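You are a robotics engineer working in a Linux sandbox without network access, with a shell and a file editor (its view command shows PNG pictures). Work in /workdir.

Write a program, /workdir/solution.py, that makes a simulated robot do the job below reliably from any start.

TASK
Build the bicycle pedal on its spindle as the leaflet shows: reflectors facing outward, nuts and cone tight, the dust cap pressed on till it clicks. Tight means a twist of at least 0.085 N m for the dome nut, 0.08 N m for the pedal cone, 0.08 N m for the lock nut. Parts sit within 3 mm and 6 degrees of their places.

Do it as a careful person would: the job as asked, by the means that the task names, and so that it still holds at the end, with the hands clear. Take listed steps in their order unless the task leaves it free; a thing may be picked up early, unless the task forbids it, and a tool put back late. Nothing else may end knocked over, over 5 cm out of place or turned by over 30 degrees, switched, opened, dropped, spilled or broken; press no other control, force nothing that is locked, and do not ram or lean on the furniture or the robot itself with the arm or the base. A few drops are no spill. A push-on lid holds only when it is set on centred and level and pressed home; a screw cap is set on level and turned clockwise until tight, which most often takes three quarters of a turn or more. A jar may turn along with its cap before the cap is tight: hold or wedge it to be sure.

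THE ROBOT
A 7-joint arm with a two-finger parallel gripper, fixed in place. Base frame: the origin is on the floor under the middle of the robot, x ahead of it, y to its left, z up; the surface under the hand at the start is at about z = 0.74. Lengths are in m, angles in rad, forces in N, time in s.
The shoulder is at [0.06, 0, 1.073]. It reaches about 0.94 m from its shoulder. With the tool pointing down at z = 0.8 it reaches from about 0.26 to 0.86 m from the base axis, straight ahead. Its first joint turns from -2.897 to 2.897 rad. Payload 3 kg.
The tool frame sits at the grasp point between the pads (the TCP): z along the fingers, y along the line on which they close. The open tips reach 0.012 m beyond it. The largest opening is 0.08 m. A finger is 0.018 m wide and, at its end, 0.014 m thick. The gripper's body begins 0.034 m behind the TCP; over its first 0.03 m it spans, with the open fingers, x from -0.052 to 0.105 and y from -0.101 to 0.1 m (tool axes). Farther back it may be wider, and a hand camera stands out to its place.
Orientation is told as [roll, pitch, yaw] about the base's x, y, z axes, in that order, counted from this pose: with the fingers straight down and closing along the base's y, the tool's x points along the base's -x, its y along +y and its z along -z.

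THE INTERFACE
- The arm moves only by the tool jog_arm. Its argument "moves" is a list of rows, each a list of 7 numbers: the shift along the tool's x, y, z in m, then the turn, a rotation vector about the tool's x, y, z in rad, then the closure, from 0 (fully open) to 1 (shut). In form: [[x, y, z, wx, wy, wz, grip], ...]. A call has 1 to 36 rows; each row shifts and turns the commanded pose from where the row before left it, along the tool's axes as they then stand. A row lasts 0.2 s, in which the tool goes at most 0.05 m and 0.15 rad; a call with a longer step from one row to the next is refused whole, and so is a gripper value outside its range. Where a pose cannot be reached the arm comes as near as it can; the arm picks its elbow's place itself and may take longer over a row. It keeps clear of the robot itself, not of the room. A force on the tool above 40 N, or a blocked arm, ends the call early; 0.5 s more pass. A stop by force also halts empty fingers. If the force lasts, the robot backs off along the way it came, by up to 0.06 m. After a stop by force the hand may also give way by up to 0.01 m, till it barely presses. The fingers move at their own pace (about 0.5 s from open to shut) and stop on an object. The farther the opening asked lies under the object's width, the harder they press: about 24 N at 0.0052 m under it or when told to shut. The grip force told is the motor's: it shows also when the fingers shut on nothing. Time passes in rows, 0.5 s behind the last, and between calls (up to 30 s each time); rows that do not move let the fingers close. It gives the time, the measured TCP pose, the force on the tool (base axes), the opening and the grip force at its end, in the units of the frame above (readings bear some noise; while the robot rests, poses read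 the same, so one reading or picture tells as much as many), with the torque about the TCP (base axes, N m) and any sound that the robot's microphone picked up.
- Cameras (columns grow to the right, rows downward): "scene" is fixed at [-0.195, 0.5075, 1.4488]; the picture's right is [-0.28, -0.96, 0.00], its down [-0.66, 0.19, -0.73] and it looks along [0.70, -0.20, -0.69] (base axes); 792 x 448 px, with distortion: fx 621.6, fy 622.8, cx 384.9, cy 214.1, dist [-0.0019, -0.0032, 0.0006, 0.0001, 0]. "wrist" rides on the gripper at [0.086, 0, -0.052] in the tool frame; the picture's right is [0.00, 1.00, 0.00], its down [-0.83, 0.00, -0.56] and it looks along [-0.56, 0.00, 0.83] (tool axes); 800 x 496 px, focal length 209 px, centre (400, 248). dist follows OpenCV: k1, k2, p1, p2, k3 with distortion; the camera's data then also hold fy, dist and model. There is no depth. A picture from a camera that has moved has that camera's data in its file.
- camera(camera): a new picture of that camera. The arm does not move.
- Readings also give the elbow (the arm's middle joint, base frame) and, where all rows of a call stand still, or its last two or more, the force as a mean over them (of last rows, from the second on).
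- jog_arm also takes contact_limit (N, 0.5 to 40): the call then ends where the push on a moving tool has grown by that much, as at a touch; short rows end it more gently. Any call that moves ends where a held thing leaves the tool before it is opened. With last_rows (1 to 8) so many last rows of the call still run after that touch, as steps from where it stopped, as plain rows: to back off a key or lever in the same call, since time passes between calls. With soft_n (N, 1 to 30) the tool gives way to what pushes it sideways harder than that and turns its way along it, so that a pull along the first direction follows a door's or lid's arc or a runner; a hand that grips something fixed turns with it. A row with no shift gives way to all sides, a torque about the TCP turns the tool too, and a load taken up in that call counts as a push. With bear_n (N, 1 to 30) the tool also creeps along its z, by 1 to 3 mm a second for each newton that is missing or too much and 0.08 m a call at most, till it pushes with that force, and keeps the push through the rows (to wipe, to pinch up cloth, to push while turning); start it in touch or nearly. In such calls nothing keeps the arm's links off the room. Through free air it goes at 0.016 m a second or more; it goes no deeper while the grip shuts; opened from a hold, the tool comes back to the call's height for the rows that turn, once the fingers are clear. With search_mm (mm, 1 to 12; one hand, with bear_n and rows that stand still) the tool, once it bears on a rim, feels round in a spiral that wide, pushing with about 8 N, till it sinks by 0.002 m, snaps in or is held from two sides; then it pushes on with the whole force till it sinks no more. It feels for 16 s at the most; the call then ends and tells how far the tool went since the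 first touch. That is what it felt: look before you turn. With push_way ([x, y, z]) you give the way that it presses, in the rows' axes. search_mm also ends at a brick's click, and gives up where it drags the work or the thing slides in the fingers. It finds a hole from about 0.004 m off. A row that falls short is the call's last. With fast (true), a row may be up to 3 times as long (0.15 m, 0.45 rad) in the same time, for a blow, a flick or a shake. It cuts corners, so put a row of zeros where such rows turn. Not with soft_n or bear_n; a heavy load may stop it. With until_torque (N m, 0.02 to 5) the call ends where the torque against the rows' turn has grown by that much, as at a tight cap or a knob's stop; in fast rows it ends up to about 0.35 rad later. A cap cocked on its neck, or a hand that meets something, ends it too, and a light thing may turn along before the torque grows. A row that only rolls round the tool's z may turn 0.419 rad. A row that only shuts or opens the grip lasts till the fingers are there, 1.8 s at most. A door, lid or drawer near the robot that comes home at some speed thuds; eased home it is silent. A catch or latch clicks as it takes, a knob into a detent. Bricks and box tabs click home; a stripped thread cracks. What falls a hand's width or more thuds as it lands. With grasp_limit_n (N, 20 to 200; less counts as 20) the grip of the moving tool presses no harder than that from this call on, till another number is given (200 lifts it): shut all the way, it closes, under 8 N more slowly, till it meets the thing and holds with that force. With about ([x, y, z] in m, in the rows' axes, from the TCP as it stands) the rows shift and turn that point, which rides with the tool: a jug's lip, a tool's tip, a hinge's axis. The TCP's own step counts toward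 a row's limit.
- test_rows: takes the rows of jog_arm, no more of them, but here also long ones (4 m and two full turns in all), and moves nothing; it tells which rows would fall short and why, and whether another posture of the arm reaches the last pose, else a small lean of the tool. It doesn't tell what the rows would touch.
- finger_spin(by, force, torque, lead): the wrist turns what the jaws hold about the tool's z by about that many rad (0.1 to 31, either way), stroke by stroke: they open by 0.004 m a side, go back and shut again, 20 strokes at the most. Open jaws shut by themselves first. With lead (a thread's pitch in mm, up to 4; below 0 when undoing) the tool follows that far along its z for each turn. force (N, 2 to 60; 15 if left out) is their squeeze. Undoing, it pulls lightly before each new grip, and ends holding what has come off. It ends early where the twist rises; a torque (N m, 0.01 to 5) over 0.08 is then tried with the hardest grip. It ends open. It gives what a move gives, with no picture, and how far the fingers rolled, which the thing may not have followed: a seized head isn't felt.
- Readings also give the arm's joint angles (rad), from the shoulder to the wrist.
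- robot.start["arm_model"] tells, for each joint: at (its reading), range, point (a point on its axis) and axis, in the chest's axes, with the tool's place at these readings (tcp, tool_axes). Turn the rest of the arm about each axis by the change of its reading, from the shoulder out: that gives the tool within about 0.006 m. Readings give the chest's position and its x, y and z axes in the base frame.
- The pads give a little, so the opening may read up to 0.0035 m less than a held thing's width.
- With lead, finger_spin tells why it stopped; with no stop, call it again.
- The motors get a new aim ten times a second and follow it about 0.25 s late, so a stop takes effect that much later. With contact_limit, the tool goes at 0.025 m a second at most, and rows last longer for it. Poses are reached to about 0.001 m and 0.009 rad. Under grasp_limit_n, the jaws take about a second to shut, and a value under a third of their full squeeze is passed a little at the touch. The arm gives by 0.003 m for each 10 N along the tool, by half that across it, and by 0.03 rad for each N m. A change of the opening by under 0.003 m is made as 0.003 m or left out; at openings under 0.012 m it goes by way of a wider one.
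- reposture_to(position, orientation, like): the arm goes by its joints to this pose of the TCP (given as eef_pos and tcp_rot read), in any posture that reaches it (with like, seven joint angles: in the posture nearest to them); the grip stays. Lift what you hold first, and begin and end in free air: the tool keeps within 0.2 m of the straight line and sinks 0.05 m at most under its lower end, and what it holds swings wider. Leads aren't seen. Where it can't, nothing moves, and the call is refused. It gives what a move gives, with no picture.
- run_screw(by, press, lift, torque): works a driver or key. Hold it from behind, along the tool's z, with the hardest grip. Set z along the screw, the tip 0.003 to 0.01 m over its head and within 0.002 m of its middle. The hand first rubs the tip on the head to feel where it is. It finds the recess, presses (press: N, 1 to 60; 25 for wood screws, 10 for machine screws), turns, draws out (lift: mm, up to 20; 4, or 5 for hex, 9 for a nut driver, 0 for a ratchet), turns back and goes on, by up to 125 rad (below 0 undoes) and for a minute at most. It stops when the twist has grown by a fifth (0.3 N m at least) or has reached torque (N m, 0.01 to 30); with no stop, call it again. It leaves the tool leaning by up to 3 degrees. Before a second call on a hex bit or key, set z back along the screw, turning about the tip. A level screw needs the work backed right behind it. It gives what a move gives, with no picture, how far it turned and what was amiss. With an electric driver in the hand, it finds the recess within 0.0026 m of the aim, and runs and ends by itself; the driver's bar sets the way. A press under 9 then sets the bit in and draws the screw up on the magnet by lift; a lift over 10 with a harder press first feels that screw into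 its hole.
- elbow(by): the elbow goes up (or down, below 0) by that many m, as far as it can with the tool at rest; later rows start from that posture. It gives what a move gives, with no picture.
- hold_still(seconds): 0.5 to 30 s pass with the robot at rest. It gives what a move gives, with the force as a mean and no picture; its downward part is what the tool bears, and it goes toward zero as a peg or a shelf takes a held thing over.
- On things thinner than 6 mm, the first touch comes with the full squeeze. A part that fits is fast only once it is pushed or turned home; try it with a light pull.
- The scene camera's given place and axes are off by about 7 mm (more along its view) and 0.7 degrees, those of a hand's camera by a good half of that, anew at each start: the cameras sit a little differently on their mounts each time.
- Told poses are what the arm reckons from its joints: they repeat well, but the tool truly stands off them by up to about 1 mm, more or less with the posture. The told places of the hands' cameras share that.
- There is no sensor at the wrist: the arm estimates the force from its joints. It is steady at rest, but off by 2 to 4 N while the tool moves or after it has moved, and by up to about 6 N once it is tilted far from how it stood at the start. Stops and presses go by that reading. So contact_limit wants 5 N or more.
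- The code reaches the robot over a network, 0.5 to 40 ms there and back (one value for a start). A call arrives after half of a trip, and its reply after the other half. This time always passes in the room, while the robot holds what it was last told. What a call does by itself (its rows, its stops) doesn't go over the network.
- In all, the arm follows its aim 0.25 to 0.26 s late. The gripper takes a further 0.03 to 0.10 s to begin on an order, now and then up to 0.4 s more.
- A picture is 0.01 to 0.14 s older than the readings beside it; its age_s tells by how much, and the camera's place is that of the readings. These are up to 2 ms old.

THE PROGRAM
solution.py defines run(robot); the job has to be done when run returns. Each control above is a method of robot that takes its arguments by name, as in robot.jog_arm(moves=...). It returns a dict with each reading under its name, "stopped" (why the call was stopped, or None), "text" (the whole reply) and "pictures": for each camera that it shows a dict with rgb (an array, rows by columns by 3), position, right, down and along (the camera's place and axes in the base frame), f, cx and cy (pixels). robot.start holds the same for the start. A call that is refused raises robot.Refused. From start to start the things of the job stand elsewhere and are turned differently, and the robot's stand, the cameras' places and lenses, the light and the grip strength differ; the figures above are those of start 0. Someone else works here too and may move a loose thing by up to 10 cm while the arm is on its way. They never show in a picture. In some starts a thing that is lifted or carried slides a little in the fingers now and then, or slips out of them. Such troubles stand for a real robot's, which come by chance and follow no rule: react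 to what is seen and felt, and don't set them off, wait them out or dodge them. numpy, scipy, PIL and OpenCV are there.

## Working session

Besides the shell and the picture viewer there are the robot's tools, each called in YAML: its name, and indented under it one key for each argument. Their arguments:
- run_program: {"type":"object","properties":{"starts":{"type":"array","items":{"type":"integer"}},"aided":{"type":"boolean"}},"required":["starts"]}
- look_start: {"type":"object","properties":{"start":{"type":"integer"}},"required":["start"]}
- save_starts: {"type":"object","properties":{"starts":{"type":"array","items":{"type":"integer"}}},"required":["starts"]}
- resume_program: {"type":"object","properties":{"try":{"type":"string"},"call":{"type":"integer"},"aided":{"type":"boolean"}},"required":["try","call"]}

Start 0 reads:
time: 0.0
eef_pos: [0.2248, 0.4609, 1.1148]
tcp_rot: [0.0, 0.002, -0.004]
wrist_force: [0.0, 0.0, 0.0]
moment: [0.0, 0.0, 0.0]
finger_gap: 0.08
grasp_force: 0.1
joint angles: [1.225, -0.204, 0.002, 2.185, 0.002, 1.162, 1.229]
elbow: [0.065, 0.0161, 1.3991]
chest position: [-0.0001, 0.0001, 1.0728]
chest axes: [[1.0, 0.0, 0.0], [0.0, 1.0, 0.0], [0.0, 0.0, 1.0]]
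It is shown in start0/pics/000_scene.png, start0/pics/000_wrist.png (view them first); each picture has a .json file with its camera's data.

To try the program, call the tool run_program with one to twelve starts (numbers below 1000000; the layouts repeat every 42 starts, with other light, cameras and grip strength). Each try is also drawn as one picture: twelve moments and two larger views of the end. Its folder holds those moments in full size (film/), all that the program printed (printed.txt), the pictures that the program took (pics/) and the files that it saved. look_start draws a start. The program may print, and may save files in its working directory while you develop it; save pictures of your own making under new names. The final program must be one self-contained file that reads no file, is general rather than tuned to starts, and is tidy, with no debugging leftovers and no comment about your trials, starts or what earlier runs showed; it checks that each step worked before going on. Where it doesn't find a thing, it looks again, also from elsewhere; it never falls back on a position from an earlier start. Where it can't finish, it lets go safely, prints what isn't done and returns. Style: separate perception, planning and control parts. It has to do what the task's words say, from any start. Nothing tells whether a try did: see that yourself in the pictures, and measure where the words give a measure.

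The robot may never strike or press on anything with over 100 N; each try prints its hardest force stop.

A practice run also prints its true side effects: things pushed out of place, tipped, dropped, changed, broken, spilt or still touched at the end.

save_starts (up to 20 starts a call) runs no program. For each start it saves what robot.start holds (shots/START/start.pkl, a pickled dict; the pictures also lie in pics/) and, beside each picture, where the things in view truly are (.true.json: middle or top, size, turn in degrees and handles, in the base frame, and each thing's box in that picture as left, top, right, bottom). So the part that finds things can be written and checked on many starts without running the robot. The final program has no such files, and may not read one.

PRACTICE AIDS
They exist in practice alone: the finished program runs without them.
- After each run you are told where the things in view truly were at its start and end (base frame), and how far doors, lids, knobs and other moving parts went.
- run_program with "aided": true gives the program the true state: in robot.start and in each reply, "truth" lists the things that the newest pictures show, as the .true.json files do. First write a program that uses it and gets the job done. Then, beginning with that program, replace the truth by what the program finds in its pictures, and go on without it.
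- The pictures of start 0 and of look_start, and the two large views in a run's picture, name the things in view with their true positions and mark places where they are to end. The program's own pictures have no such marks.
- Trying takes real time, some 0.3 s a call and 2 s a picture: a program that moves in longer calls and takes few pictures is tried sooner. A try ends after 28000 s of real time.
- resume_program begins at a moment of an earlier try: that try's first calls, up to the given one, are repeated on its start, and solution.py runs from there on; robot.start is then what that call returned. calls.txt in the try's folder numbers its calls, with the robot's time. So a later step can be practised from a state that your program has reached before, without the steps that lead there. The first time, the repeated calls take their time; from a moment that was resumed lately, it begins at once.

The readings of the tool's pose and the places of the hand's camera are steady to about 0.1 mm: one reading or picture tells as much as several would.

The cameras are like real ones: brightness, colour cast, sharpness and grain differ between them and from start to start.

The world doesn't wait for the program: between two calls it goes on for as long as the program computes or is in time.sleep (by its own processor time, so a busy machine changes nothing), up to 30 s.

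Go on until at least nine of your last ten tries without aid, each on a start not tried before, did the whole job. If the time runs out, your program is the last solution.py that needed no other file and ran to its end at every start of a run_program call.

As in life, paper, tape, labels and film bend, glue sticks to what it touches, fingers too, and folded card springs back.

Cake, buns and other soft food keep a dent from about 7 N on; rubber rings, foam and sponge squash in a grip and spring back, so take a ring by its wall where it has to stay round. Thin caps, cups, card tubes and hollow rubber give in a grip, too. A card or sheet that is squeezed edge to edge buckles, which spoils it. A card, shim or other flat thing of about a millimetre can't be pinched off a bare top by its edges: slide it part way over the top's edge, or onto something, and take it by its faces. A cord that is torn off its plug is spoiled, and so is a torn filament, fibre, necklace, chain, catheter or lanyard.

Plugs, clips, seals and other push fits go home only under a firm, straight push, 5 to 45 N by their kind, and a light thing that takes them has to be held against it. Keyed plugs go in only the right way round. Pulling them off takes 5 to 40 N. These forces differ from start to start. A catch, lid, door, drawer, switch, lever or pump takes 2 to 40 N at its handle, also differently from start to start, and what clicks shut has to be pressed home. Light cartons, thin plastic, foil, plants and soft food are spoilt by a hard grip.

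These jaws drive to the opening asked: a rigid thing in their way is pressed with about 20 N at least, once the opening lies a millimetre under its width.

```bash
cd /workdir; ls -laR . | head -50; cat start0/pics/*.json; nproc; free -g; python3 -V; pip list 2>/dev/null
```

```text
.:
total 16
drwxr-xr-x  4 agent agent 4096 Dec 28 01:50 .
drwxr-xr-x 22 root  root  4096 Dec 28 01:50 ..
drwxr-xr-x  2 agent agent 4096 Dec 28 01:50 pics
drwxr-xr-x  3 agent agent 4096 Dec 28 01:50 start0

./pics:
total 8
drwxr-xr-x 2 agent agent 4096 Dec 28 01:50 .
drwxr-xr-x 4 agent agent 4096 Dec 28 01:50 ..

./start0:
total 12
drwxr-xr-x 3 agent agent 4096 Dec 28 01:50 .
drwxr-xr-x 4 agent agent 4096 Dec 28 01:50 ..
drwxr-xr-x 2 agent agent 4096 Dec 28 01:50 pics

./start0/pics:
total 1048
drwxr-xr-x 2 agent agent   4096 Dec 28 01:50 .
drwxr-xr-x 3 agent agent   4096 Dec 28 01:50 ..
-rw-r--r-- 1 agent agent    278 Jan  1  1970 000_scene.json
-rw-r--r-- 1 agent agent 425310 Jan  1  1970 000_scene.png
-rw-r--r-- 1 agent agent    197 Jan  1  1970 000_wrist.json
-rw-r--r-- 1 agent agent 629343 Jan  1  1970 000_wrist.png
{"position": [-0.195, 0.5075, 1.4488], "right": [-0.2751, -0.9614, 0.0], "down": [-0.6598, 0.1888, -0.7273], "along": [0.6993, -0.2001, -0.6863], "f": 621.6, "cx": 384.9, "cy": 214.1, "fy": 622.8, "dist": [-0.0019, -0.0032, 0.0006, 0.0001, 0], "model": "radial", "age_s": 0.078}{"position": [0.1387, 0.4616, 1.1672], "right": [0.0022, 1.0, -0.0001], "down": [0.8275, -0.0017, 0.5615], "along": [0.5615, -0.0013, -0.8275], "f": 209.0, "cx": 400.0, "cy": 248.0, "age_s": 0.032}2
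               total        used        free      shared  buff/cache   available
Mem:               3           0           3           0           0           3
Swap:              0           0           0
Python 3.13.15
```

View /workdir/start0/pics/000_scene.png

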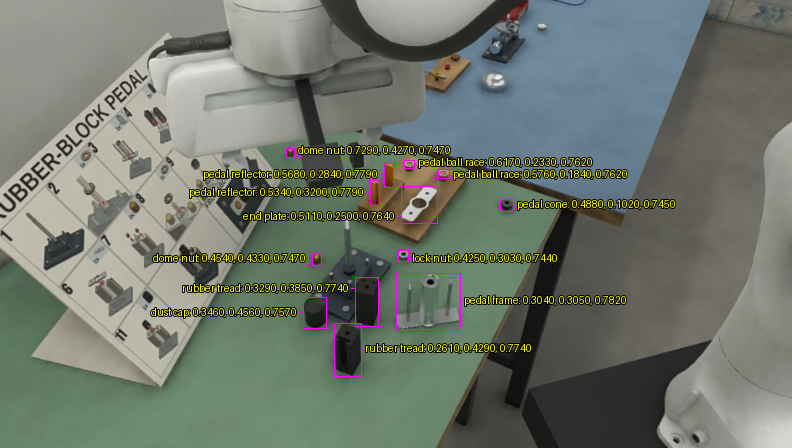

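View /workdir/start0/pics/000_wrist.png

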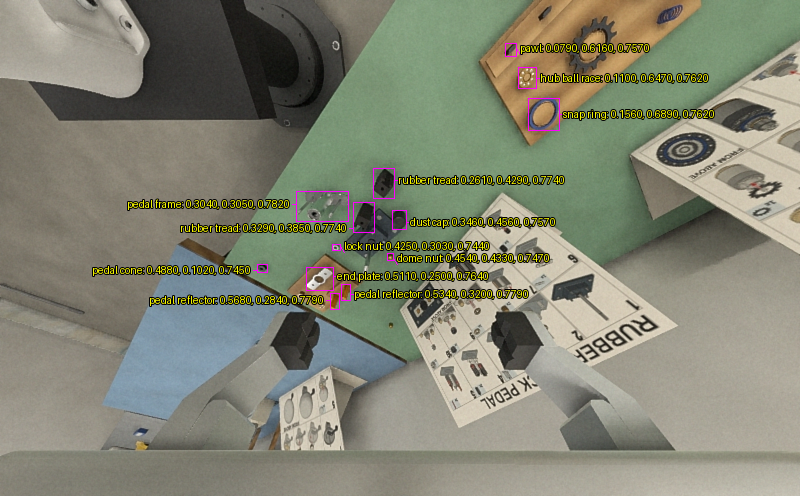

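save_starts:
  starts: [0,1,2,3,4,5,6,7,8,9,10,11,12,13,14,15,16,17,18,19]

```text
shots/0: start.pkl, pics/000_scene.true.json, pics/000_wrist.true.json
shots/1: start.pkl, pics/000_scene.true.json, pics/000_wrist.true.json
shots/2: start.pkl, pics/000_scene.true.json, pics/000_wrist.true.json
shots/3: start.pkl, pics/000_scene.true.json, pics/000_wrist.true.json
shots/4: start.pkl, pics/000_scene.true.json, pics/000_wrist.true.json
shots/5: start.pkl, pics/000_scene.true.json, pics/000_wrist.true.json
shots/6: start.pkl, pics/000_scene.true.json, pics/000_wrist.true.json
shots/7: start.pkl, pics/000_scene.true.json, pics/000_wrist.true.json
shots/8: start.pkl, pics/000_scene.true.json, pics/000_wrist.true.json
shots/9: start.pkl, pics/000_scene.true.json, pics/000_wrist.true.json
shots/10: start.pkl, pics/000_scene.true.json, pics/000_wrist.true.json
shots/11: start.pkl, pics/000_scene.true.json, pics/000_wrist.true.json
shots/12: start.pkl, pics/000_scene.true.json, pics/000_wrist.true.json
shots/13: start.pkl, pics/000_scene.true.json, pics/000_wrist.true.json
shots/14: start.pkl, pics/000_scene.true.json, pics/000_wrist.true.json
shots/15: start.pkl, pics/000_scene.true.json, pics/000_wrist.true.json
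shots/16: start.pkl, pics/000_scene.true.json, pics/000_wrist.true.json
shots/17: start.pkl, pics/000_scene.true.json, pics/000_wrist.true.json
shots/18: start.pkl, pics/000_scene.true.json, pics/000_wrist.true.json
shots/19: start.pkl, pics/000_scene.true.json, pics/000_wrist.true.json
```

look_start:
  start: 1

```text
time: 0.0
eef_pos: [-0.0392, 0.3931, 1.0602]
tcp_rot: [0.0, 0.0, 0.0]
wrist_force: [0.0, 0.0, 0.0]
moment: [0.0, 0.0, 0.0]
finger_gap: 0.0801
grasp_force: 0.1
joint angles: [1.255, -0.489, 0.529, 2.527, 0.274, 1.059, 1.595]
elbow: [-0.0059, -0.068, 1.386]
chest position: [-0.0001, 0.0001, 1.0729]
chest axes: [[1.0, 0.0, 0.0], [0.0, 1.0, 0.0], [0.0, 0.0, 1.0]]
pictures: runs/002_start1/pics/000_scene.png, runs/002_start1/pics/000_wrist.png
```

```bash
cd /workdir; ls shots/0/pics; cat shots/0/pics/000_scene.true.json; echo; cat shots/0/pics/000_wrist.true.json; python3 -c "
import pickle
d=pickle.load(open('shots/0/start.pkl','rb'))
for k,v in d.items():
    if k=='pictures':
        for c,p in v.items(): print(c,{a:(b if a!='rgb' else b.shape) for a,b in p.items()})
    else: print(k,repr(v))
"; python3 -c "import cv2,scipy,numpy,PIL;print(cv2.__version__,scipy.__version__,numpy.__version__,PIL.__version__)"; python3 -c "import matplotlib"; python3 -c "import torch"; python3 -c "import sklearn"; which gcc g++ cc
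```

```text
000_scene.json
000_scene.png
000_scene.true.json
000_wrist.json
000_wrist.png
000_wrist.true.json
{"time_s": 0.0, "things": [{"name": "pedal ball race", "centre": [0.576, 0.184, 0.762], "size": [0.019, 0.019, 0.005], "yaw": -47.0, "tilt": 0, "foot_top_z": [0.76, 0.765], "box": [438, 169, 449, 178]}, {"name": "pedal ball race", "centre": [0.617, 0.233, 0.762], "size": [0.019, 0.019, 0.005], "yaw": -47.0, "tilt": 0, "foot_top_z": [0.76, 0.765], "box": [404, 160, 414, 168]}, {"name": "pedal frame", "centre": [0.304, 0.305, 0.782], "size": [0.088, 0.031, 0.084], "yaw": -97.0, "tilt": 0, "foot_top_z": [0.74, 0.824], "box": [396, 273, 460, 329]}, {"name": "rubber tread", "centre": [0.329, 0.385, 0.774], "size": [0.027, 0.024, 0.068], "yaw": -30.0, "tilt": 0, "foot_top_z": [0.74, 0.808], "box": [355, 277, 378, 326]}, {"name": "pedal reflector", "centre": [0.534, 0.32, 0.779], "size": [0.006, 0.016, 0.059], "yaw": 133.0, "tilt": 0, "foot_top_z": [0.75, 0.809], "box": [370, 180, 379, 205]}, {"name": "rubber tread", "centre": [0.261, 0.429, 0.774], "size": [0.027, 0.024, 0.068], "yaw": 140.0, "tilt": 0, "foot_top_z": [0.74, 0.808], "box": [334, 323, 361, 376]}, {"name": "pedal reflector", "centre": [0.568, 0.284, 0.779], "size": [0.006, 0.016, 0.059], "yaw": -47.0, "tilt": 0, "foot_top_z": [0.75, 0.809], "box": [384, 163, 393, 187]}, {"name": "end plate", "centre": [0.511, 0.25, 0.764], "size": [0.088, 0.031, 0.004], "yaw": -47.0, "tilt": 0, "foot_top_z": [0.762, 0.766], "box": [401, 186, 437, 223]}, {"name": "dome nut", "centre": [0.454, 0.433, 0.747], "size": [0.014, 0.014, 0.015], "yaw": 7.0, "tilt": 0, "foot_top_z": [0.74, 0.755], "box": [312, 253, 321, 265]}, {"name": "dome nut", "centre": [0.729, 0.427, 0.747], "size": [0.014, 0.014, 0.015], "yaw": -67.0, "tilt":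 0, "foot_top_z": [0.74, 0.755], "box": [286, 148, 294, 157]}, {"name": "pedal cone", "centre": [0.488, 0.102, 0.745], "size": [0.02, 0.02, 0.01], "yaw": -85.0, "tilt": 0, "foot_top_z": [0.74, 0.75], "box": [500, 199, 513, 211]}, {"name": "lock nut", "centre": [0.425, 0.303, 0.744], "size": [0.016, 0.014, 0.008], "yaw": -33.0, "tilt": 0, "foot_top_z": [0.74, 0.748], "box": [398, 250, 408, 261]}, {"name": "dust cap", "centre": [0.346, 0.456, 0.757], "size": [0.03, 0.03, 0.035], "yaw": 115.0, "tilt": 0, "foot_top_z": [0.74, 0.775], "box": [303, 297, 326, 328]}, {"name": "hub ball race", "centre": [0.11, 0.647, 0.762], "size": [0.024, 0.024, 0.005], "yaw": -45.0, "tilt": 0, "foot_top_z": [0.76, 0.765]}, {"name": "pawl", "centre": [0.079, 0.616, 0.757], "size": [0.012, 0.005, 0.014], "yaw": -45.0, "tilt": 0, "foot_top_z": [0.75, 0.764]}, {"name": "snap ring", "centre": [0.156, 0.689, 0.762], "size": [0.044, 0.044, 0.005], "yaw": -45.0, "tilt": 0, "foot_top_z": [0.76, 0.765]}]}
{"time_s": 0.0, "things": [{"name": "pedal ball race", "centre": [0.576, 0.184, 0.762], "size": [0.019, 0.019, 0.005], "yaw": -47.0, "tilt": 0, "foot_top_z": [0.76, 0.765]}, {"name": "pedal ball race", "centre": [0.617, 0.233, 0.762], "size": [0.019, 0.019, 0.005], "yaw": -47.0, "tilt": 0, "foot_top_z": [0.76, 0.765]}, {"name": "pedal frame", "centre": [0.304, 0.305, 0.782], "size": [0.088, 0.031, 0.084], "yaw": -97.0, "tilt": 0, "foot_top_z": [0.74, 0.824], "box": [296, 191, 348, 221]}, {"name": "rubber tread", "centre": [0.329, 0.385, 0.774], "size": [0.027, 0.024, 0.068], "yaw": -30.0, "tilt": 0, "foot_top_z": [0.74, 0.808], "box": [353, 202, 374, 232]}, {"name": "pedal reflector", "centre": [0.534, 0.32, 0.779], "size": [0.006, 0.016, 0.059], "yaw": 133.0, "tilt": 0, "foot_top_z": [0.75, 0.809], "box":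 [341, 284, 350, 300]}, {"name": "rubber tread", "centre": [0.261, 0.429, 0.774], "size": [0.027, 0.024, 0.068], "yaw": 140.0, "tilt": 0, "foot_top_z": [0.74, 0.808], "box": [373, 168, 394, 198]}, {"name": "pedal reflector", "centre": [0.568, 0.284, 0.779], "size": [0.006, 0.016, 0.059], "yaw": -47.0, "tilt": 0, "foot_top_z": [0.75, 0.809], "box": [330, 293, 339, 309]}, {"name": "end plate", "centre": [0.511, 0.25, 0.764], "size": [0.088, 0.031, 0.004], "yaw": -47.0, "tilt": 0, "foot_top_z": [0.762, 0.766], "box": [306, 267, 333, 290]}, {"name": "dome nut", "centre": [0.454, 0.433, 0.747], "size": [0.014, 0.014, 0.015], "yaw": 7.0, "tilt": 0, "foot_top_z": [0.74, 0.755], "box": [387, 253, 393, 260]}, {"name": "dome nut", "centre": [0.729, 0.427, 0.747], "size": [0.014, 0.014, 0.015], "yaw": -67.0, "tilt": 0, "foot_top_z": [0.74, 0.755]}, {"name": "pedal cone", "centre": [0.488, 0.102, 0.745], "size": [0.02, 0.02, 0.01], "yaw": -85.0, "tilt": 0, "foot_top_z": [0.74, 0.75], "box": [257, 264, 267, 272]}, {"name": "lock nut", "centre": [0.425, 0.303, 0.744], "size": [0.016, 0.014, 0.008], "yaw": -33.0, "tilt": 0, "foot_top_z": [0.74, 0.748], "box": [332, 244, 340, 250]}, {"name": "dust cap", "centre": [0.346, 0.456, 0.757], "size": [0.03, 0.03, 0.035], "yaw": 115.0, "tilt": 0, "foot_top_z": [0.74, 0.775], "box": [392, 210, 406, 229]}, {"name": "hub ball race", "centre": [0.11, 0.647, 0.762], "size": [0.024, 0.024, 0.005], "yaw": -45.0, "tilt": 0, "foot_top_z": [0.76, 0.765], "box": [518, 67, 536, 88]}, {"name": "pawl", "centre": [0.079, 0.616, 0.757], "size": [0.012, 0.005, 0.014], "yaw": -45.0, "tilt": 0, "foot_top_z": [0.75, 0.764], "box": [505, 43, 516, 56]}, {"name": "snap ring", "centre": [0.156, 0.689, 0.762], "size": [0.044, 0.044, 0.005], "yaw": -45.0, "tilt": 0, "foot_top_z":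 [0.76, 0.765], "box": [528, 98, 559, 130]}]}stopped None
text 'time: 0.0\neef_pos: [0.2248, 0.4609, 1.1148]\ntcp_rot: [0.0, 0.002, -0.004]\nwrist_force: [0.0, 0.0, 0.0]\nmoment: [0.0, 0.0, 0.0]\nfinger_gap: 0.08\ngrasp_force: 0.1\njoint angles: [1.225, -0.204, 0.002, 2.185, 0.002, 1.162, 1.229]\nelbow: [0.065, 0.0161, 1.3991]\nchest position: [-0.0001, 0.0001, 1.0728]\nchest axes: [[1.0, 0.0, 0.0], [0.0, 1.0, 0.0], [0.0, 0.0, 1.0]]'
time 0.0
eef_pos [0.2248, 0.4609, 1.1148]
tcp_rot [0.0, 0.002, -0.004]
wrist_force [0.0, 0.0, 0.0]
moment [0.0, 0.0, 0.0]
finger_gap 0.08
grasp_force 0.1
joint angles [1.225, -0.204, 0.002, 2.185, 0.002, 1.162, 1.229]
elbow [0.065, 0.0161, 1.3991]
chest position [-0.0001, 0.0001, 1.0728]
chest axes [[1.0, 0.0, 0.0], [0.0, 1.0, 0.0], [0.0, 0.0, 1.0]]
scene {'position': array([-0.195 ,  0.5075,  1.4488]), 'right': array([-0.2751, -0.9614,  0.    ]), 'down': array([-0.6598,  0.1888, -0.7273]), 'along': array([ 0.6993, -0.2001, -0.6863]), 'f': 621.6, 'cx': 384.9, 'cy': 214.1, 'fy': 622.8, 'dist': array([-0.0019, -0.0032,  0.0006,  0.0001,  0.    ]), 'model': 'radial', 'age_s': 0.078, 'rgb': (448, 792, 3)}
wrist {'position': array([0.1387, 0.4616, 1.1672]), 'right': array([ 2.2e-03,  1.0e+00, -1.0e-04]), 'down': array([ 0.8275, -0.0017,  0.5615]), 'along': array([ 0.5615, -0.0013, -0.8275]), 'f': 209.0, 'cx': 400.0, 'cy': 248.0, 'age_s': 0.032, 'rgb': (496, 800, 3)}
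arm_model {'at': [1.22452, -0.20455, 0.00244, 2.18533, 0.00175, 1.16169, 1.22889], 'range': [[-2.86234, 2.86234], [-1.72788, 1.72788], [-2.86234, 2.86234], [0.10472, 3.03687], [-2.86234, 2.86234], [-0.57596, 3.12414], [-3.64774, 2.07694]], 'point': [[0.06, 0.0, 0.0], [0.06, 0.0, 0.0], [0.0382, -0.0604, 0.3094], [0.0654, 0.0156, 0.3262], [0.1953, 0.3782, 0.2488], [0.1953, 0.3782, 0.2488], [0.2249, 0.461, 0.1418]], 'axis': [[0.0, 0.0, 1.0], [-0.9406, 0.3395, 0.0], [-0.069, -0.1911, 0.9791], [-0.9414, 0.3372, -0.0005], [0.3094, 0.8634, -0.3984], [-0.9412, 0.3378, 0.0011], [-0.0013, -0.0003, -1.0]], 'slides': [False, False, False, False, False, False, False], 'tcp': [0.2248, 0.4609, 0.0418], 'tool_axes': [[-1.0, 0.0028, 0.0013], [0.0028, 1.0, -0.0003], [-0.0013, -0.0003, -1.0]]}
4.12.0 1.16.1 2.3.5 12.3.0Traceback (most recent call last):
  File "<string>", line 1, in <module>
    import matplotlib
ModuleNotFoundError: No module named 'matplotlib'
Traceback (most recent call last):
  File "<string>", line 1, in <module>
    import torch
ModuleNotFoundError: No module named 'torch'
Traceback (most recent call last):
  File "<string>", line 1, in <module>
    import sklearn
ModuleNotFoundError: No module named 'sklearn'
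which: no gcc in (/usr/local/sbin:/usr/local/bin:/usr/sbin:/usr/bin:/sbin:/bin)
which: no g++ in (/usr/local/sbin:/usr/local/bin:/usr/sbin:/usr/bin:/sbin:/bin)
which: no cc in (/usr/local/sbin:/usr/local/bin:/usr/sbin:/usr/bin:/sbin:/bin)
```

View /workdir/runs/002_start1/pics/000_scene.png

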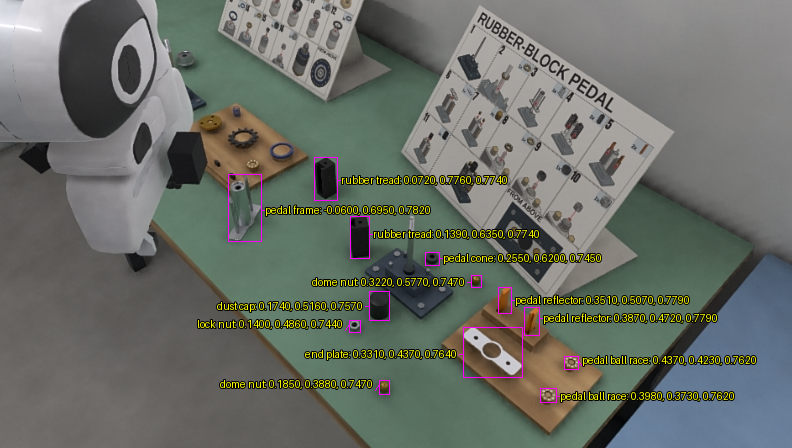

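View /workdir/runs/002_start1/pics/000_wrist.png

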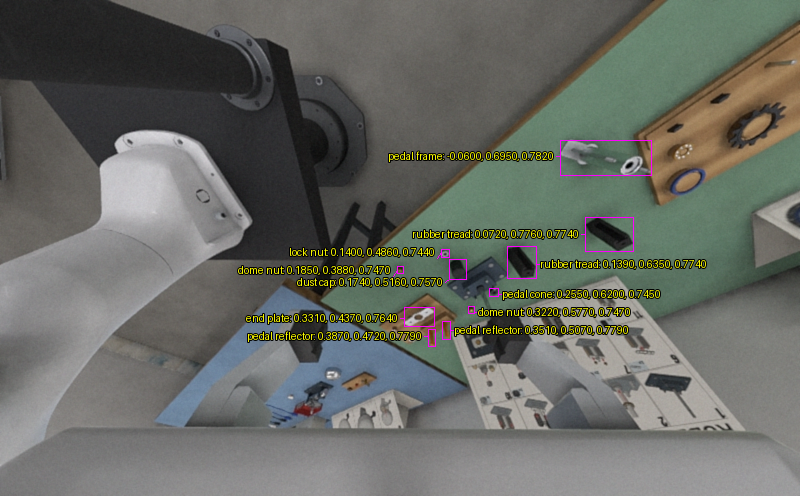

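save_starts:
  starts: [20,21,22,23,24,25,26,27,28,29,30,31,32,33,34,35,36,37,38,39]

```text
shots/20: start.pkl, pics/000_scene.true.json, pics/000_wrist.true.json
shots/21: start.pkl, pics/000_scene.true.json, pics/000_wrist.true.json
shots/22: start.pkl, pics/000_scene.true.json, pics/000_wrist.true.json
shots/23: start.pkl, pics/000_scene.true.json, pics/000_wrist.true.json
shots/24: start.pkl, pics/000_scene.true.json, pics/000_wrist.true.json
shots/25: start.pkl, pics/000_scene.true.json, pics/000_wrist.true.json
shots/26: start.pkl, pics/000_scene.true.json, pics/000_wrist.true.json
shots/27: start.pkl, pics/000_scene.true.json, pics/000_wrist.true.json
shots/28: start.pkl, pics/000_scene.true.json, pics/000_wrist.true.json
shots/29: start.pkl, pics/000_scene.true.json, pics/000_wrist.true.json
shots/30: start.pkl, pics/000_scene.true.json, pics/000_wrist.true.json
shots/31: start.pkl, pics/000_scene.true.json, pics/000_wrist.true.json
shots/32: start.pkl, pics/000_scene.true.json, pics/000_wrist.true.json
shots/33: start.pkl, pics/000_scene.true.json, pics/000_wrist.true.json
shots/34: start.pkl, pics/000_scene.true.json, pics/000_wrist.true.json
shots/35: start.pkl, pics/000_scene.true.json, pics/000_wrist.true.json
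shots/36: start.pkl, pics/000_scene.true.json, pics/000_wrist.true.json
shots/37: start.pkl, pics/000_scene.true.json, pics/000_wrist.true.json
shots/38: start.pkl, pics/000_scene.true.json, pics/000_wrist.true.json
shots/39: start.pkl, pics/000_scene.true.json, pics/000_wrist.true.json
```

```bash
cd /workdir; mkdir -p tmp; cat > mont.py <<'E'
import cv2,numpy as np,sys
def mont(files,out,cols=2,scale=1.0):
    ims=[cv2.imread(f) if isinstance(f,str) else f for f in files]
    h=max(i.shape[0] for i in ims);w=max(i.shape[1] for i in ims)
    rows=(len(ims)+cols-1)//cols
    M=np.zeros((rows*h,cols*w,3),np.uint8)
    for k,i in enumerate(ims):
        M[k//cols*h:k//cols*h+i.shape[0],k%cols*w:k%cols*w+i.shape[1]]=i
    if scale!=1: M=cv2.resize(M,None,fx=scale,fy=scale,interpolation=cv2.INTER_AREA if scale<1 else cv2.INTER_CUBIC)
    cv2.imwrite(out,M)
if __name__=='__main__':
    mont(sys.argv[4:],sys.argv[1],int(sys.argv[2]),float(sys.argv[3]))
E
python3 mont.py tmp/m1.png 2 1 shots/{2,3,4,5,6,7}/pics/000_scene.png;  python3 mont.py tmp/m2.png 2 1 shots/{8,9,10,11,12,13}/pics/000_scene.png
```

```text
(no output)
```

View /workdir/tmp/m1.png

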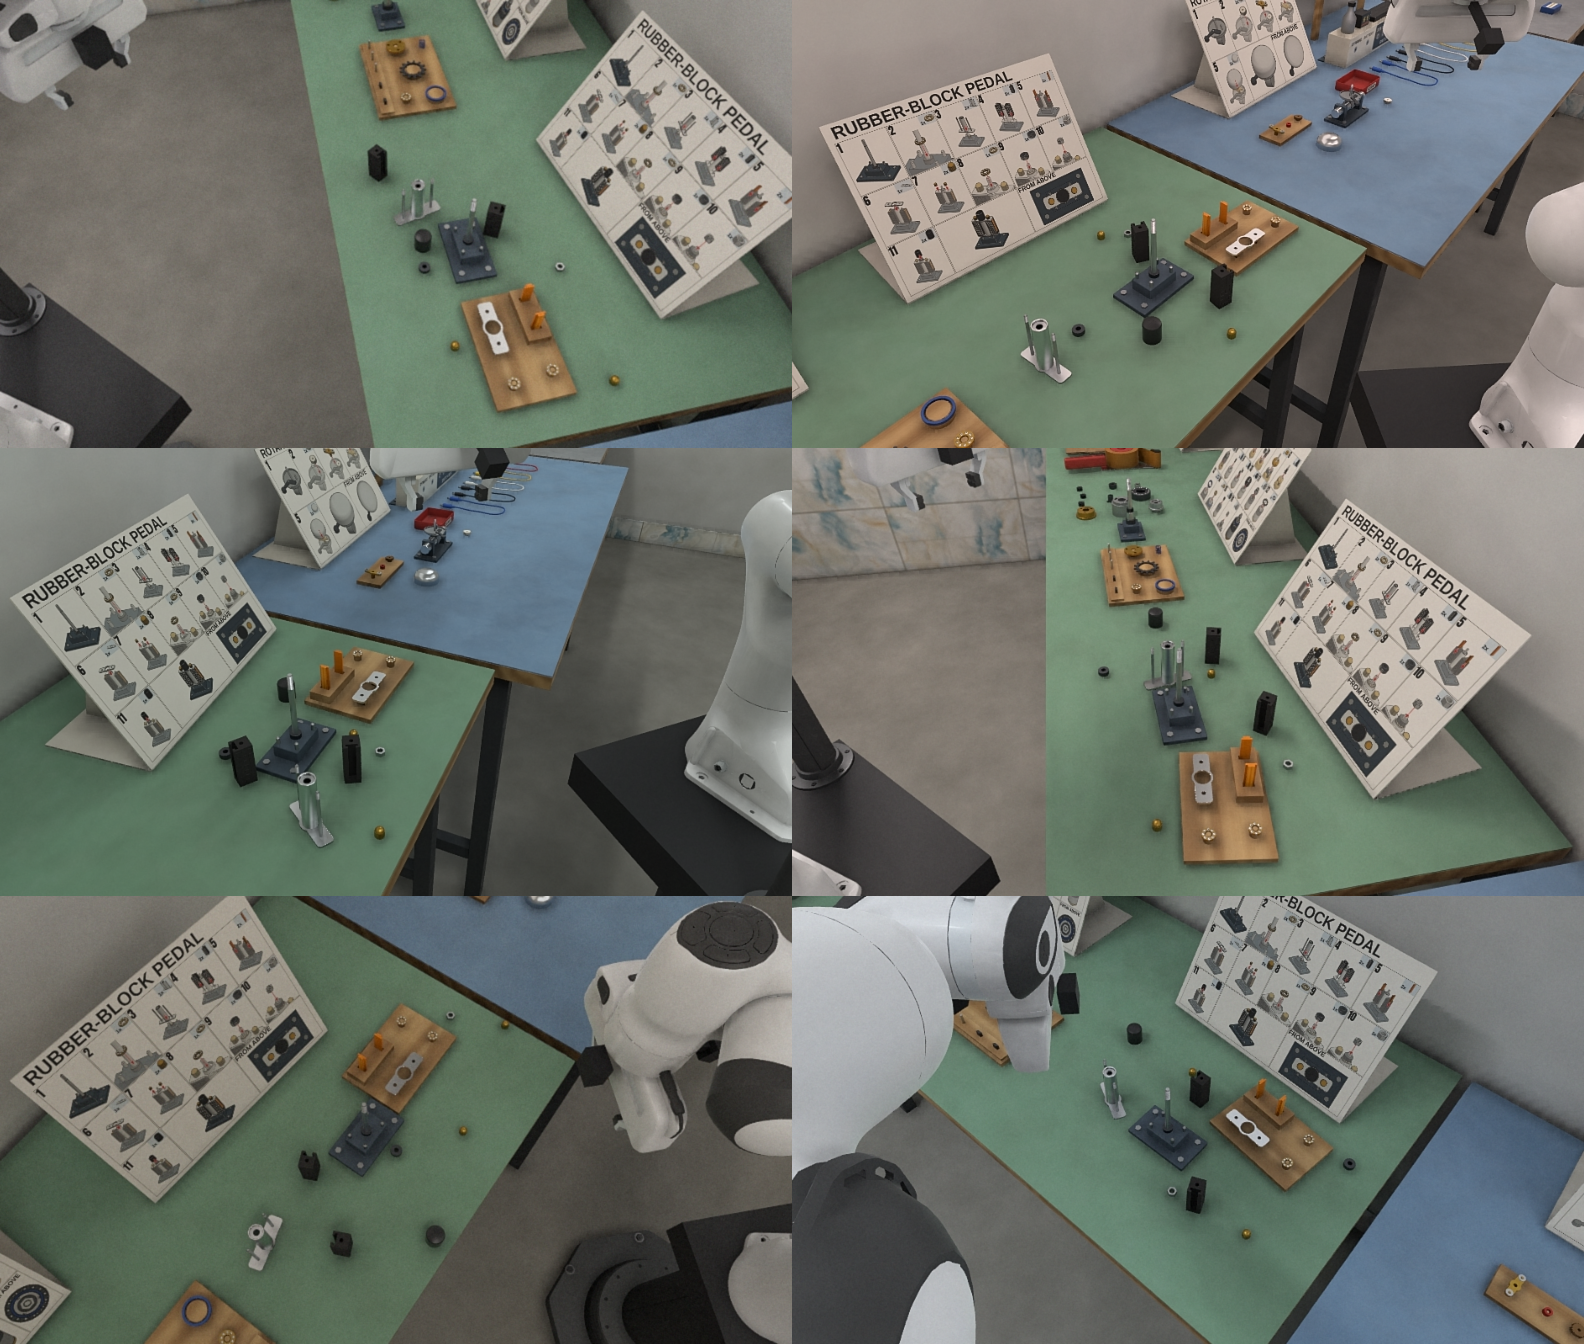

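View /workdir/tmp/m2.png

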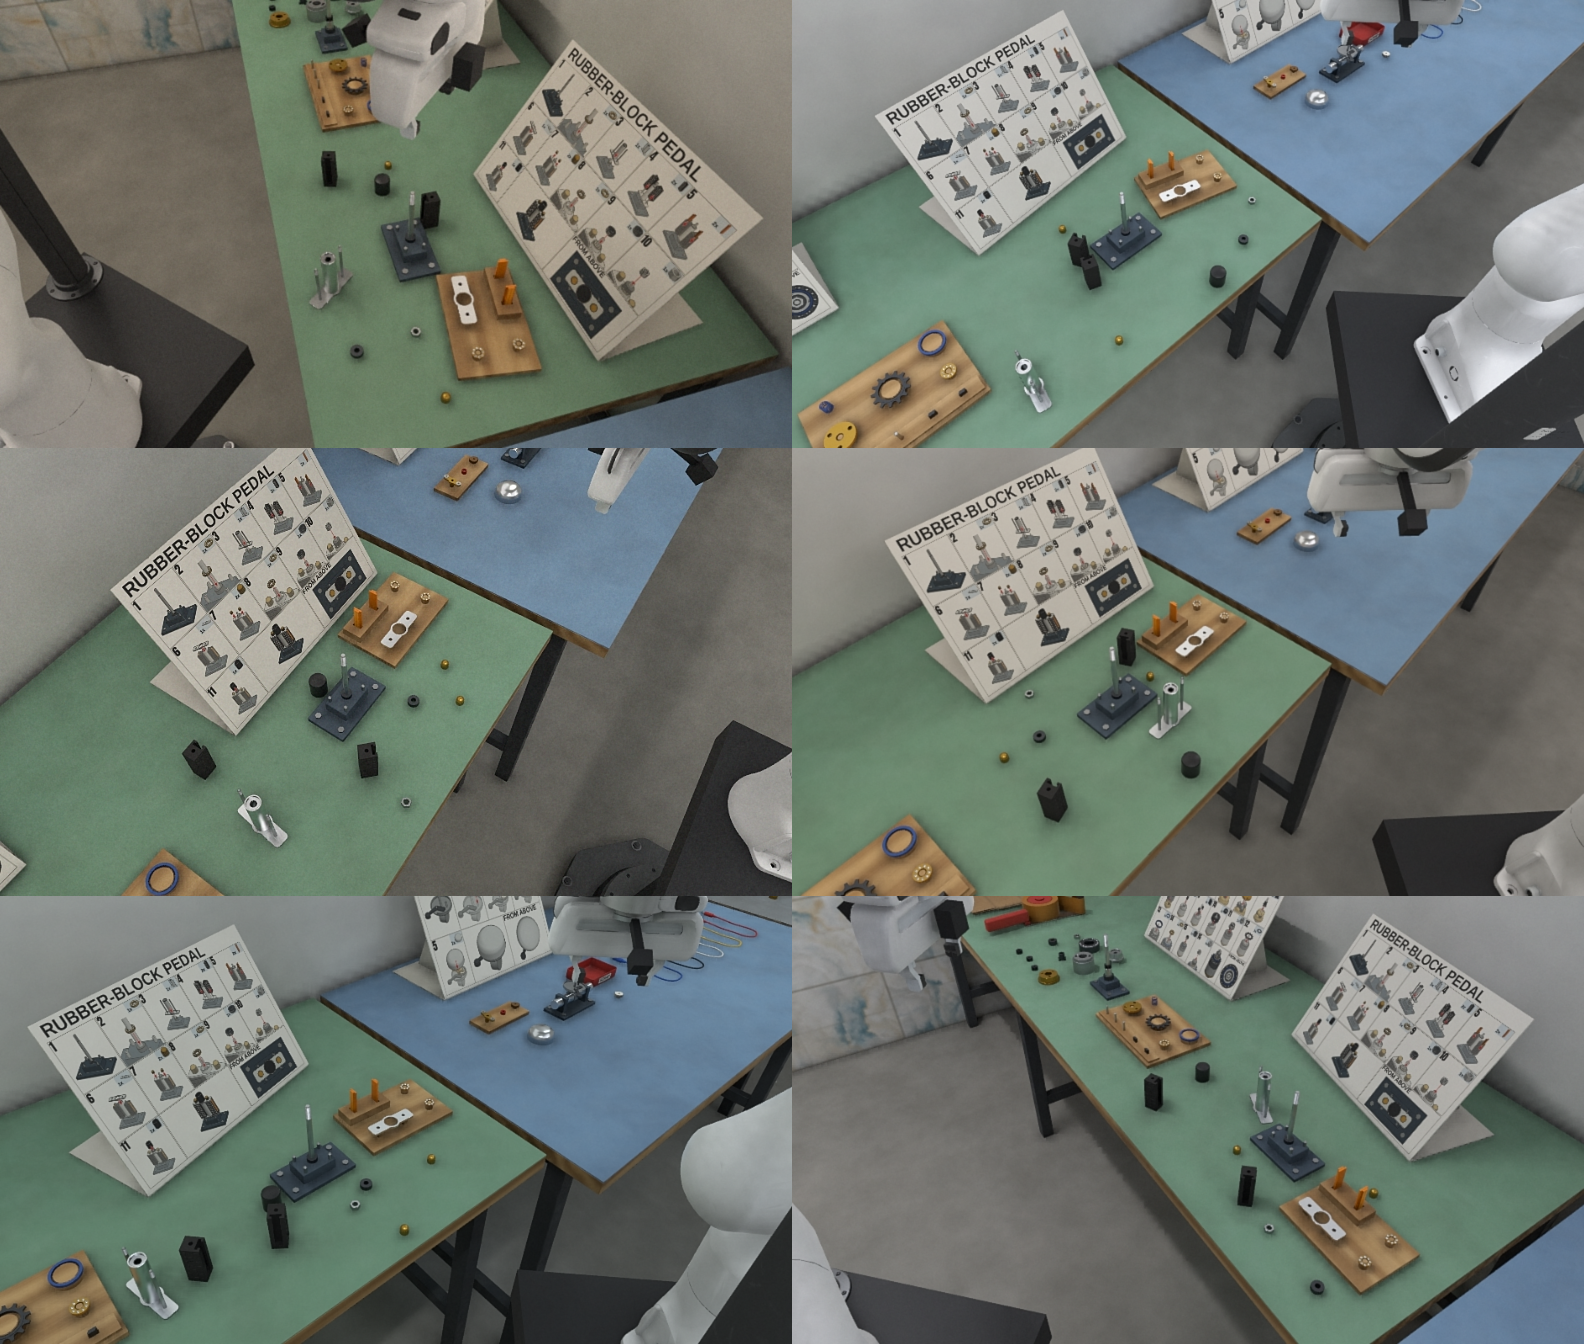

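save_starts:
  starts: [40,41,42,43]

```text
shots/40: start.pkl, pics/000_scene.true.json, pics/000_wrist.true.json
shots/41: start.pkl, pics/000_scene.true.json, pics/000_wrist.true.json
shots/42: start.pkl, pics/000_scene.true.json, pics/000_wrist.true.json
shots/43: start.pkl, pics/000_scene.true.json, pics/000_wrist.true.json
```

```bash
cd /workdir; cat > tmp/a.py <<'E'
import json,pickle,numpy as np
for s in range(40):
    t=json.load(open(f'shots/{s}/pics/000_scene.true.json'))['things']
    d=pickle.load(open(f'shots/{s}/start.pkl','rb'))
    names=[x['name'] for x in t]
    ep=[x for x in t if x['name']=='end plate']
    r=[np.hypot(x['centre'][0]-.06,x['centre'][1]) for x in t if x['name'] not in('pawl','snap ring','hub ball race') and any(k in x['name'] for k in('pedal','nut','cap','tread','end plate'))]
    print(s,len(t),np.round(d['eef_pos'],2),np.round(d['tcp_rot'],2),ep and (ep[0]['centre'],ep[0]['yaw']),'r %.2f %.2f'%(min(r),max(r)),np.round(d['pictures']['scene']['position'],2),d['pictures']['scene']['f'],d['pictures']['wrist']['f'],d['pictures']['wrist']['rgb'].shape,d['pictures']['scene']['rgb'].shape, sorted({tuple(x['size']) for x in t if x['name'] in('pedal frame',)}))
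E
python3 tmp/a.py
```

```text
0 16 [0.22 0.46 1.11] [ 0.  0. -0.] ([0.511, 0.25, 0.764], -47.0) r 0.39 0.79 [-0.2   0.51  1.45] 621.6 209.0 (496, 800, 3) (448, 792, 3) [(0.088, 0.031, 0.084)]
1 13 [-0.04  0.39  1.06] [0. 0. 0.] ([0.331, 0.437, 0.764], -45.0) r 0.41 0.78 [ 0.19 -0.05  1.49] 620.7 209.0 (496, 800, 3) (448, 792, 3) [(0.088, 0.031, 0.084)]
2 13 [-0.04  0.41  1.12] [ 0.  0. -0.] ([0.505, 0.559, 0.764], -44.0) r 0.65 0.88 [0.62 0.1  1.66] 621.6 209.0 (496, 800, 3) (448, 792, 3) [(0.088, 0.031, 0.084)]
3 13 [0.44 0.06 1.1 ] [0. 0. 0.] ([0.443, 0.334, 0.764], -48.0) r 0.43 0.74 [-0.41  0.52  1.46] 621.6 209.0 (496, 800, 3) (448, 792, 3) [(0.088, 0.031, 0.084)]
4 14 [0.29 0.39 1.12] [0. 0. 0.] ([0.408, 0.458, 0.764], -46.0) r 0.53 0.77 [-0.38  0.74  1.39] 621.6 209.0 (496, 800, 3) (448, 792, 3) [(0.088, 0.031, 0.084)]
5 13 [-0.06  0.43  1.12] [0. 0. 0.] ([0.33, 0.468, 0.764], -54.0) r 0.46 0.76 [0.58 0.02 1.41] 548.9 209.0 (496, 800, 3) (448, 792, 3) [(0.088, 0.031, 0.084)]
6 14 [ 0.35 -0.26  1.06] [0. 0. 0.] ([0.56, -0.456, 0.764], -135.0) r 0.53 0.80 [0.67 0.02 1.74] 621.6 209.0 (496, 800, 3) (448, 792, 3) [(0.088, 0.031, 0.084)]
7 16 [0.13 0.54 1.06] [0. 0. 0.] ([0.427, 0.567, 0.764], -53.0) r 0.51 0.83 [0.26 0.02 1.6 ] 584.3 209.0 (496, 800, 3) (448, 792, 3) [(0.088, 0.031, 0.084)]
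8 15 [0.34 0.44 1.12] [-0.  0.  0.] ([0.416, 0.439, 0.764], -53.0) r 0.38 0.81 [ 0.56 -0.06  1.53] 580.0 209.0 (496, 800, 3) (448, 792, 3) [(0.088, 0.031, 0.084)]
9 13 [0.41 0.2  1.11] [0. 0. 0.] ([0.369, 0.508, 0.764], -59.0) r 0.43 0.76 [-0.35  0.49  1.57] 523.9 209.0 (496, 800, 3) (448, 792, 3) [(0.088, 0.031, 0.084)]
10 14 [ 0.48 -0.17  1.05] [0. 0. 0.] ([0.713, 0.035, 0.764], -90.0) r 0.50 0.87 [0.37 0.59 1.61] 607.7 209.0 (496, 800, 3) (448, 792, 3) [(0.088, 0.031, 0.084)]
11 14 [0.44 0.23 1.06] [-0.  0. -0.] ([0.522, 0.465, 0.764], -44.0) r 0.53 0.84 [-0.2   0.54  1.5 ] 562.6 209.0 (496, 800, 3) (448, 792, 3) [(0.088, 0.031, 0.084)]
12 15 [0.48 0.1  1.05] [0. 0. 0.] ([0.436, 0.416, 0.764], -47.0) r 0.41 0.71 [-0.36  0.37  1.46] 593.3 209.0 (496, 800, 3) (448, 792, 3) [(0.088, 0.031, 0.084)]
13 13 [-0.03  0.46  1.13] [0. 0. 0.] ([0.529, 0.452, 0.764], -46.0) r 0.58 0.81 [ 0.43 -0.16  1.5 ] 592.1 209.0 (496, 800, 3) (448, 792, 3) [(0.088, 0.031, 0.084)]
14 14 [0.16 0.46 1.04] [0. 0. 0.] ([0.456, 0.418, 0.764], -47.0) r 0.49 0.73 [ 0.65 -0.03  1.49] 519.5 209.0 (496, 800, 3) (448, 792, 3) [(0.088, 0.031, 0.084)]
15 13 [ 0.44 -0.1   1.05] [0. 0. 0.] ([0.418, -0.494, 0.764], -131.0) r 0.50 0.79 [0.77 0.15 1.54] 621.6 209.0 (496, 800, 3) (448, 792, 3) [(0.088, 0.031, 0.084)]
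16 13 [0.36 0.14 1.08] [0. 0. 0.] ([0.392, 0.56, 0.764], -37.0) r 0.45 0.87 [-0.25  0.58  1.63] 586.7 209.0 (496, 800, 3) (448, 792, 3) [(0.088, 0.031, 0.084)]
17 14 [0.49 0.23 1.09] [0. 0. 0.] ([0.508, 0.386, 0.764], -65.0) r 0.45 0.77 [-0.15  0.42  1.63] 570.3 209.0 (496, 800, 3) (448, 792, 3) [(0.088, 0.031, 0.084)]
18 13 [0.04 0.54 1.15] [0. 0. 0.] ([0.39, 0.499, 0.764], -32.0) r 0.44 0.85 [ 0.4  -0.09  1.47] 532.1 209.0 (496, 800, 3) (448, 792, 3) [(0.088, 0.031, 0.084)]
19 14 [0.17 0.52 1.05] [0. 0. 0.] ([0.372, 0.531, 0.764], -41.0) r 0.51 0.81 [-0.28  0.9   1.49] 621.6 209.0 (496, 800, 3) (448, 792, 3) [(0.088, 0.031, 0.084)]
20 13 [0.32 0.34 1.14] [ 0.  0. -0.] ([0.54, 0.177, 0.764], -114.0) r 0.45 0.78 [0.26 0.98 1.44] 552.2 209.0 (496, 800, 3) (448, 792, 3) [(0.088, 0.031, 0.084)]
21 13 [0.11 0.41 1.11] [0. 0. 0.] ([0.564, 0.536, 0.764], -44.0) r 0.52 0.80 [ 0.83 -0.06  1.38] 604.8 209.0 (496, 800, 3) (448, 792, 3) [(0.088, 0.031, 0.084)]
22 13 [ 0.5 -0.   1.1] [0. 0. 0.] ([0.491, -0.548, 0.764], -138.0) r 0.52 0.89 [-0.17 -0.53  1.43] 621.6 209.0 (496, 800, 3) (448, 792, 3) [(0.088, 0.031, 0.084)]
23 14 [-0.07  0.47  1.12] [0. 0. 0.] ([0.428, 0.371, 0.764], -37.0) r 0.43 0.67 [ 0.19 -0.29  1.43] 621.6 209.0 (496, 800, 3) (448, 792, 3) [(0.088, 0.031, 0.084)]
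24 14 [0.21 0.41 1.1 ] [0. 0. 0.] ([0.377, 0.406, 0.764], -28.0) r 0.37 0.68 [ 0.57 -0.13  1.35] 525.4 209.0 (496, 800, 3) (448, 792, 3) [(0.088, 0.031, 0.084)]
25 14 [0.37 0.29 1.05] [0. 0. 0.] ([0.471, 0.538, 0.764], -40.0) r 0.44 0.75 [0.29 0.29 1.76] 621.6 209.0 (496, 800, 3) (448, 792, 3) [(0.088, 0.031, 0.084)]
26 13 [0.09 0.41 1.1 ] [0. 0. 0.] ([0.501, 0.433, 0.764], -38.0) r 0.43 0.70 [-0.41  0.33  1.35] 621.6 209.0 (496, 800, 3) (448, 792, 3) [(0.088, 0.031, 0.084)]
27 13 [0.41 0.21 1.08] [0. 0. 0.] ([0.506, 0.503, 0.764], -45.0) r 0.58 0.88 [-0.34  0.56  1.4 ] 621.6 209.0 (496, 800, 3) (448, 792, 3) [(0.088, 0.031, 0.084)]
28 13 [ 0.4  -0.29  1.08] [0. 0. 0.] ([0.79, 0.025, 0.764], -81.0) r 0.55 0.83 [0.21 0.66 1.49] 621.6 209.0 (496, 800, 3) (448, 792, 3) [(0.088, 0.031, 0.084)]
29 13 [-0.13  0.47  1.11] [ 0.  0. -0.] ([0.393, 0.448, 0.764], -39.0) r 0.51 0.81 [ 0.58 -0.05  1.56] 616.8 209.0 (496, 800, 3) (448, 792, 3) [(0.088, 0.031, 0.084)]
30 14 [0.38 0.32 1.07] [0. 0. 0.] ([0.409, 0.529, 0.764], -45.0) r 0.50 0.80 [-0.32  0.6   1.59] 589.0 209.0 (496, 800, 3) (448, 792, 3) [(0.088, 0.031, 0.084)]
31 14 [0.35 0.42 1.11] [0. 0. 0.] ([0.379, 0.432, 0.764], -32.0) r 0.41 0.76 [-0.43  0.62  1.41] 533.5 209.0 (496, 800, 3) (448, 792, 3) [(0.088, 0.031, 0.084)]
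32 16 [0.07 0.54 1.08] [0. 0. 0.] ([0.39, 0.363, 0.764], -63.0) r 0.36 0.71 [ 0.41 -0.1   1.57] 530.6 209.0 (496, 800, 3) (448, 792, 3) [(0.088, 0.031, 0.084)]
33 16 [0.5  0.19 1.08] [0. 0. 0.] ([0.282, 0.505, 0.764], -56.0) r 0.41 0.82 [-0.32  0.75  1.63] 551.7 209.0 (496, 800, 3) (448, 792, 3) [(0.088, 0.031, 0.084)]
34 14 [0.   0.41 1.06] [0. 0. 0.] ([0.485, 0.359, 0.764], -38.0) r 0.43 0.73 [-0.19  0.86  1.5 ] 610.2 209.0 (496, 800, 3) (448, 792, 3) [(0.088, 0.031, 0.084)]
35 16 [ 0.52 -0.06  1.04] [ 0. -0.  0.] ([0.602, 0.137, 0.764], -95.0) r 0.40 0.87 [0.27 0.4  1.75] 621.6 209.0 (496, 800, 3) (448, 792, 3) [(0.088, 0.031, 0.084)]
36 16 [0.02 0.42 1.14] [0. 0. 0.] ([0.563, 0.378, 0.764], 30.0) r 0.32 0.72 [1.02 0.18 1.42] 478.9 209.0 (496, 800, 3) (448, 792, 3) [(0.088, 0.031, 0.084)]
37 14 [0.35 0.4  1.05] [ 0.  0. -0.] ([0.435, 0.524, 0.764], -29.0) r 0.58 0.88 [-0.34  0.99  1.45] 581.8 209.0 (496, 800, 3) (448, 792, 3) [(0.088, 0.031, 0.084)]
38 13 [0.23 0.51 1.15] [0. 0. 0.] ([0.436, 0.469, 0.764], -42.0) r 0.45 0.77 [-0.29  0.85  1.43] 621.6 209.0 (496, 800, 3) (448, 792, 3) [(0.088, 0.031, 0.084)]
39 14 [ 0.48 -0.05  1.1 ] [0. 0. 0.] ([0.701, -0.057, 0.764], -94.0) r 0.51 0.87 [0.36 0.64 1.51] 621.6 209.0 (496, 800, 3) (448, 792, 3) [(0.088, 0.031, 0.084)]
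```

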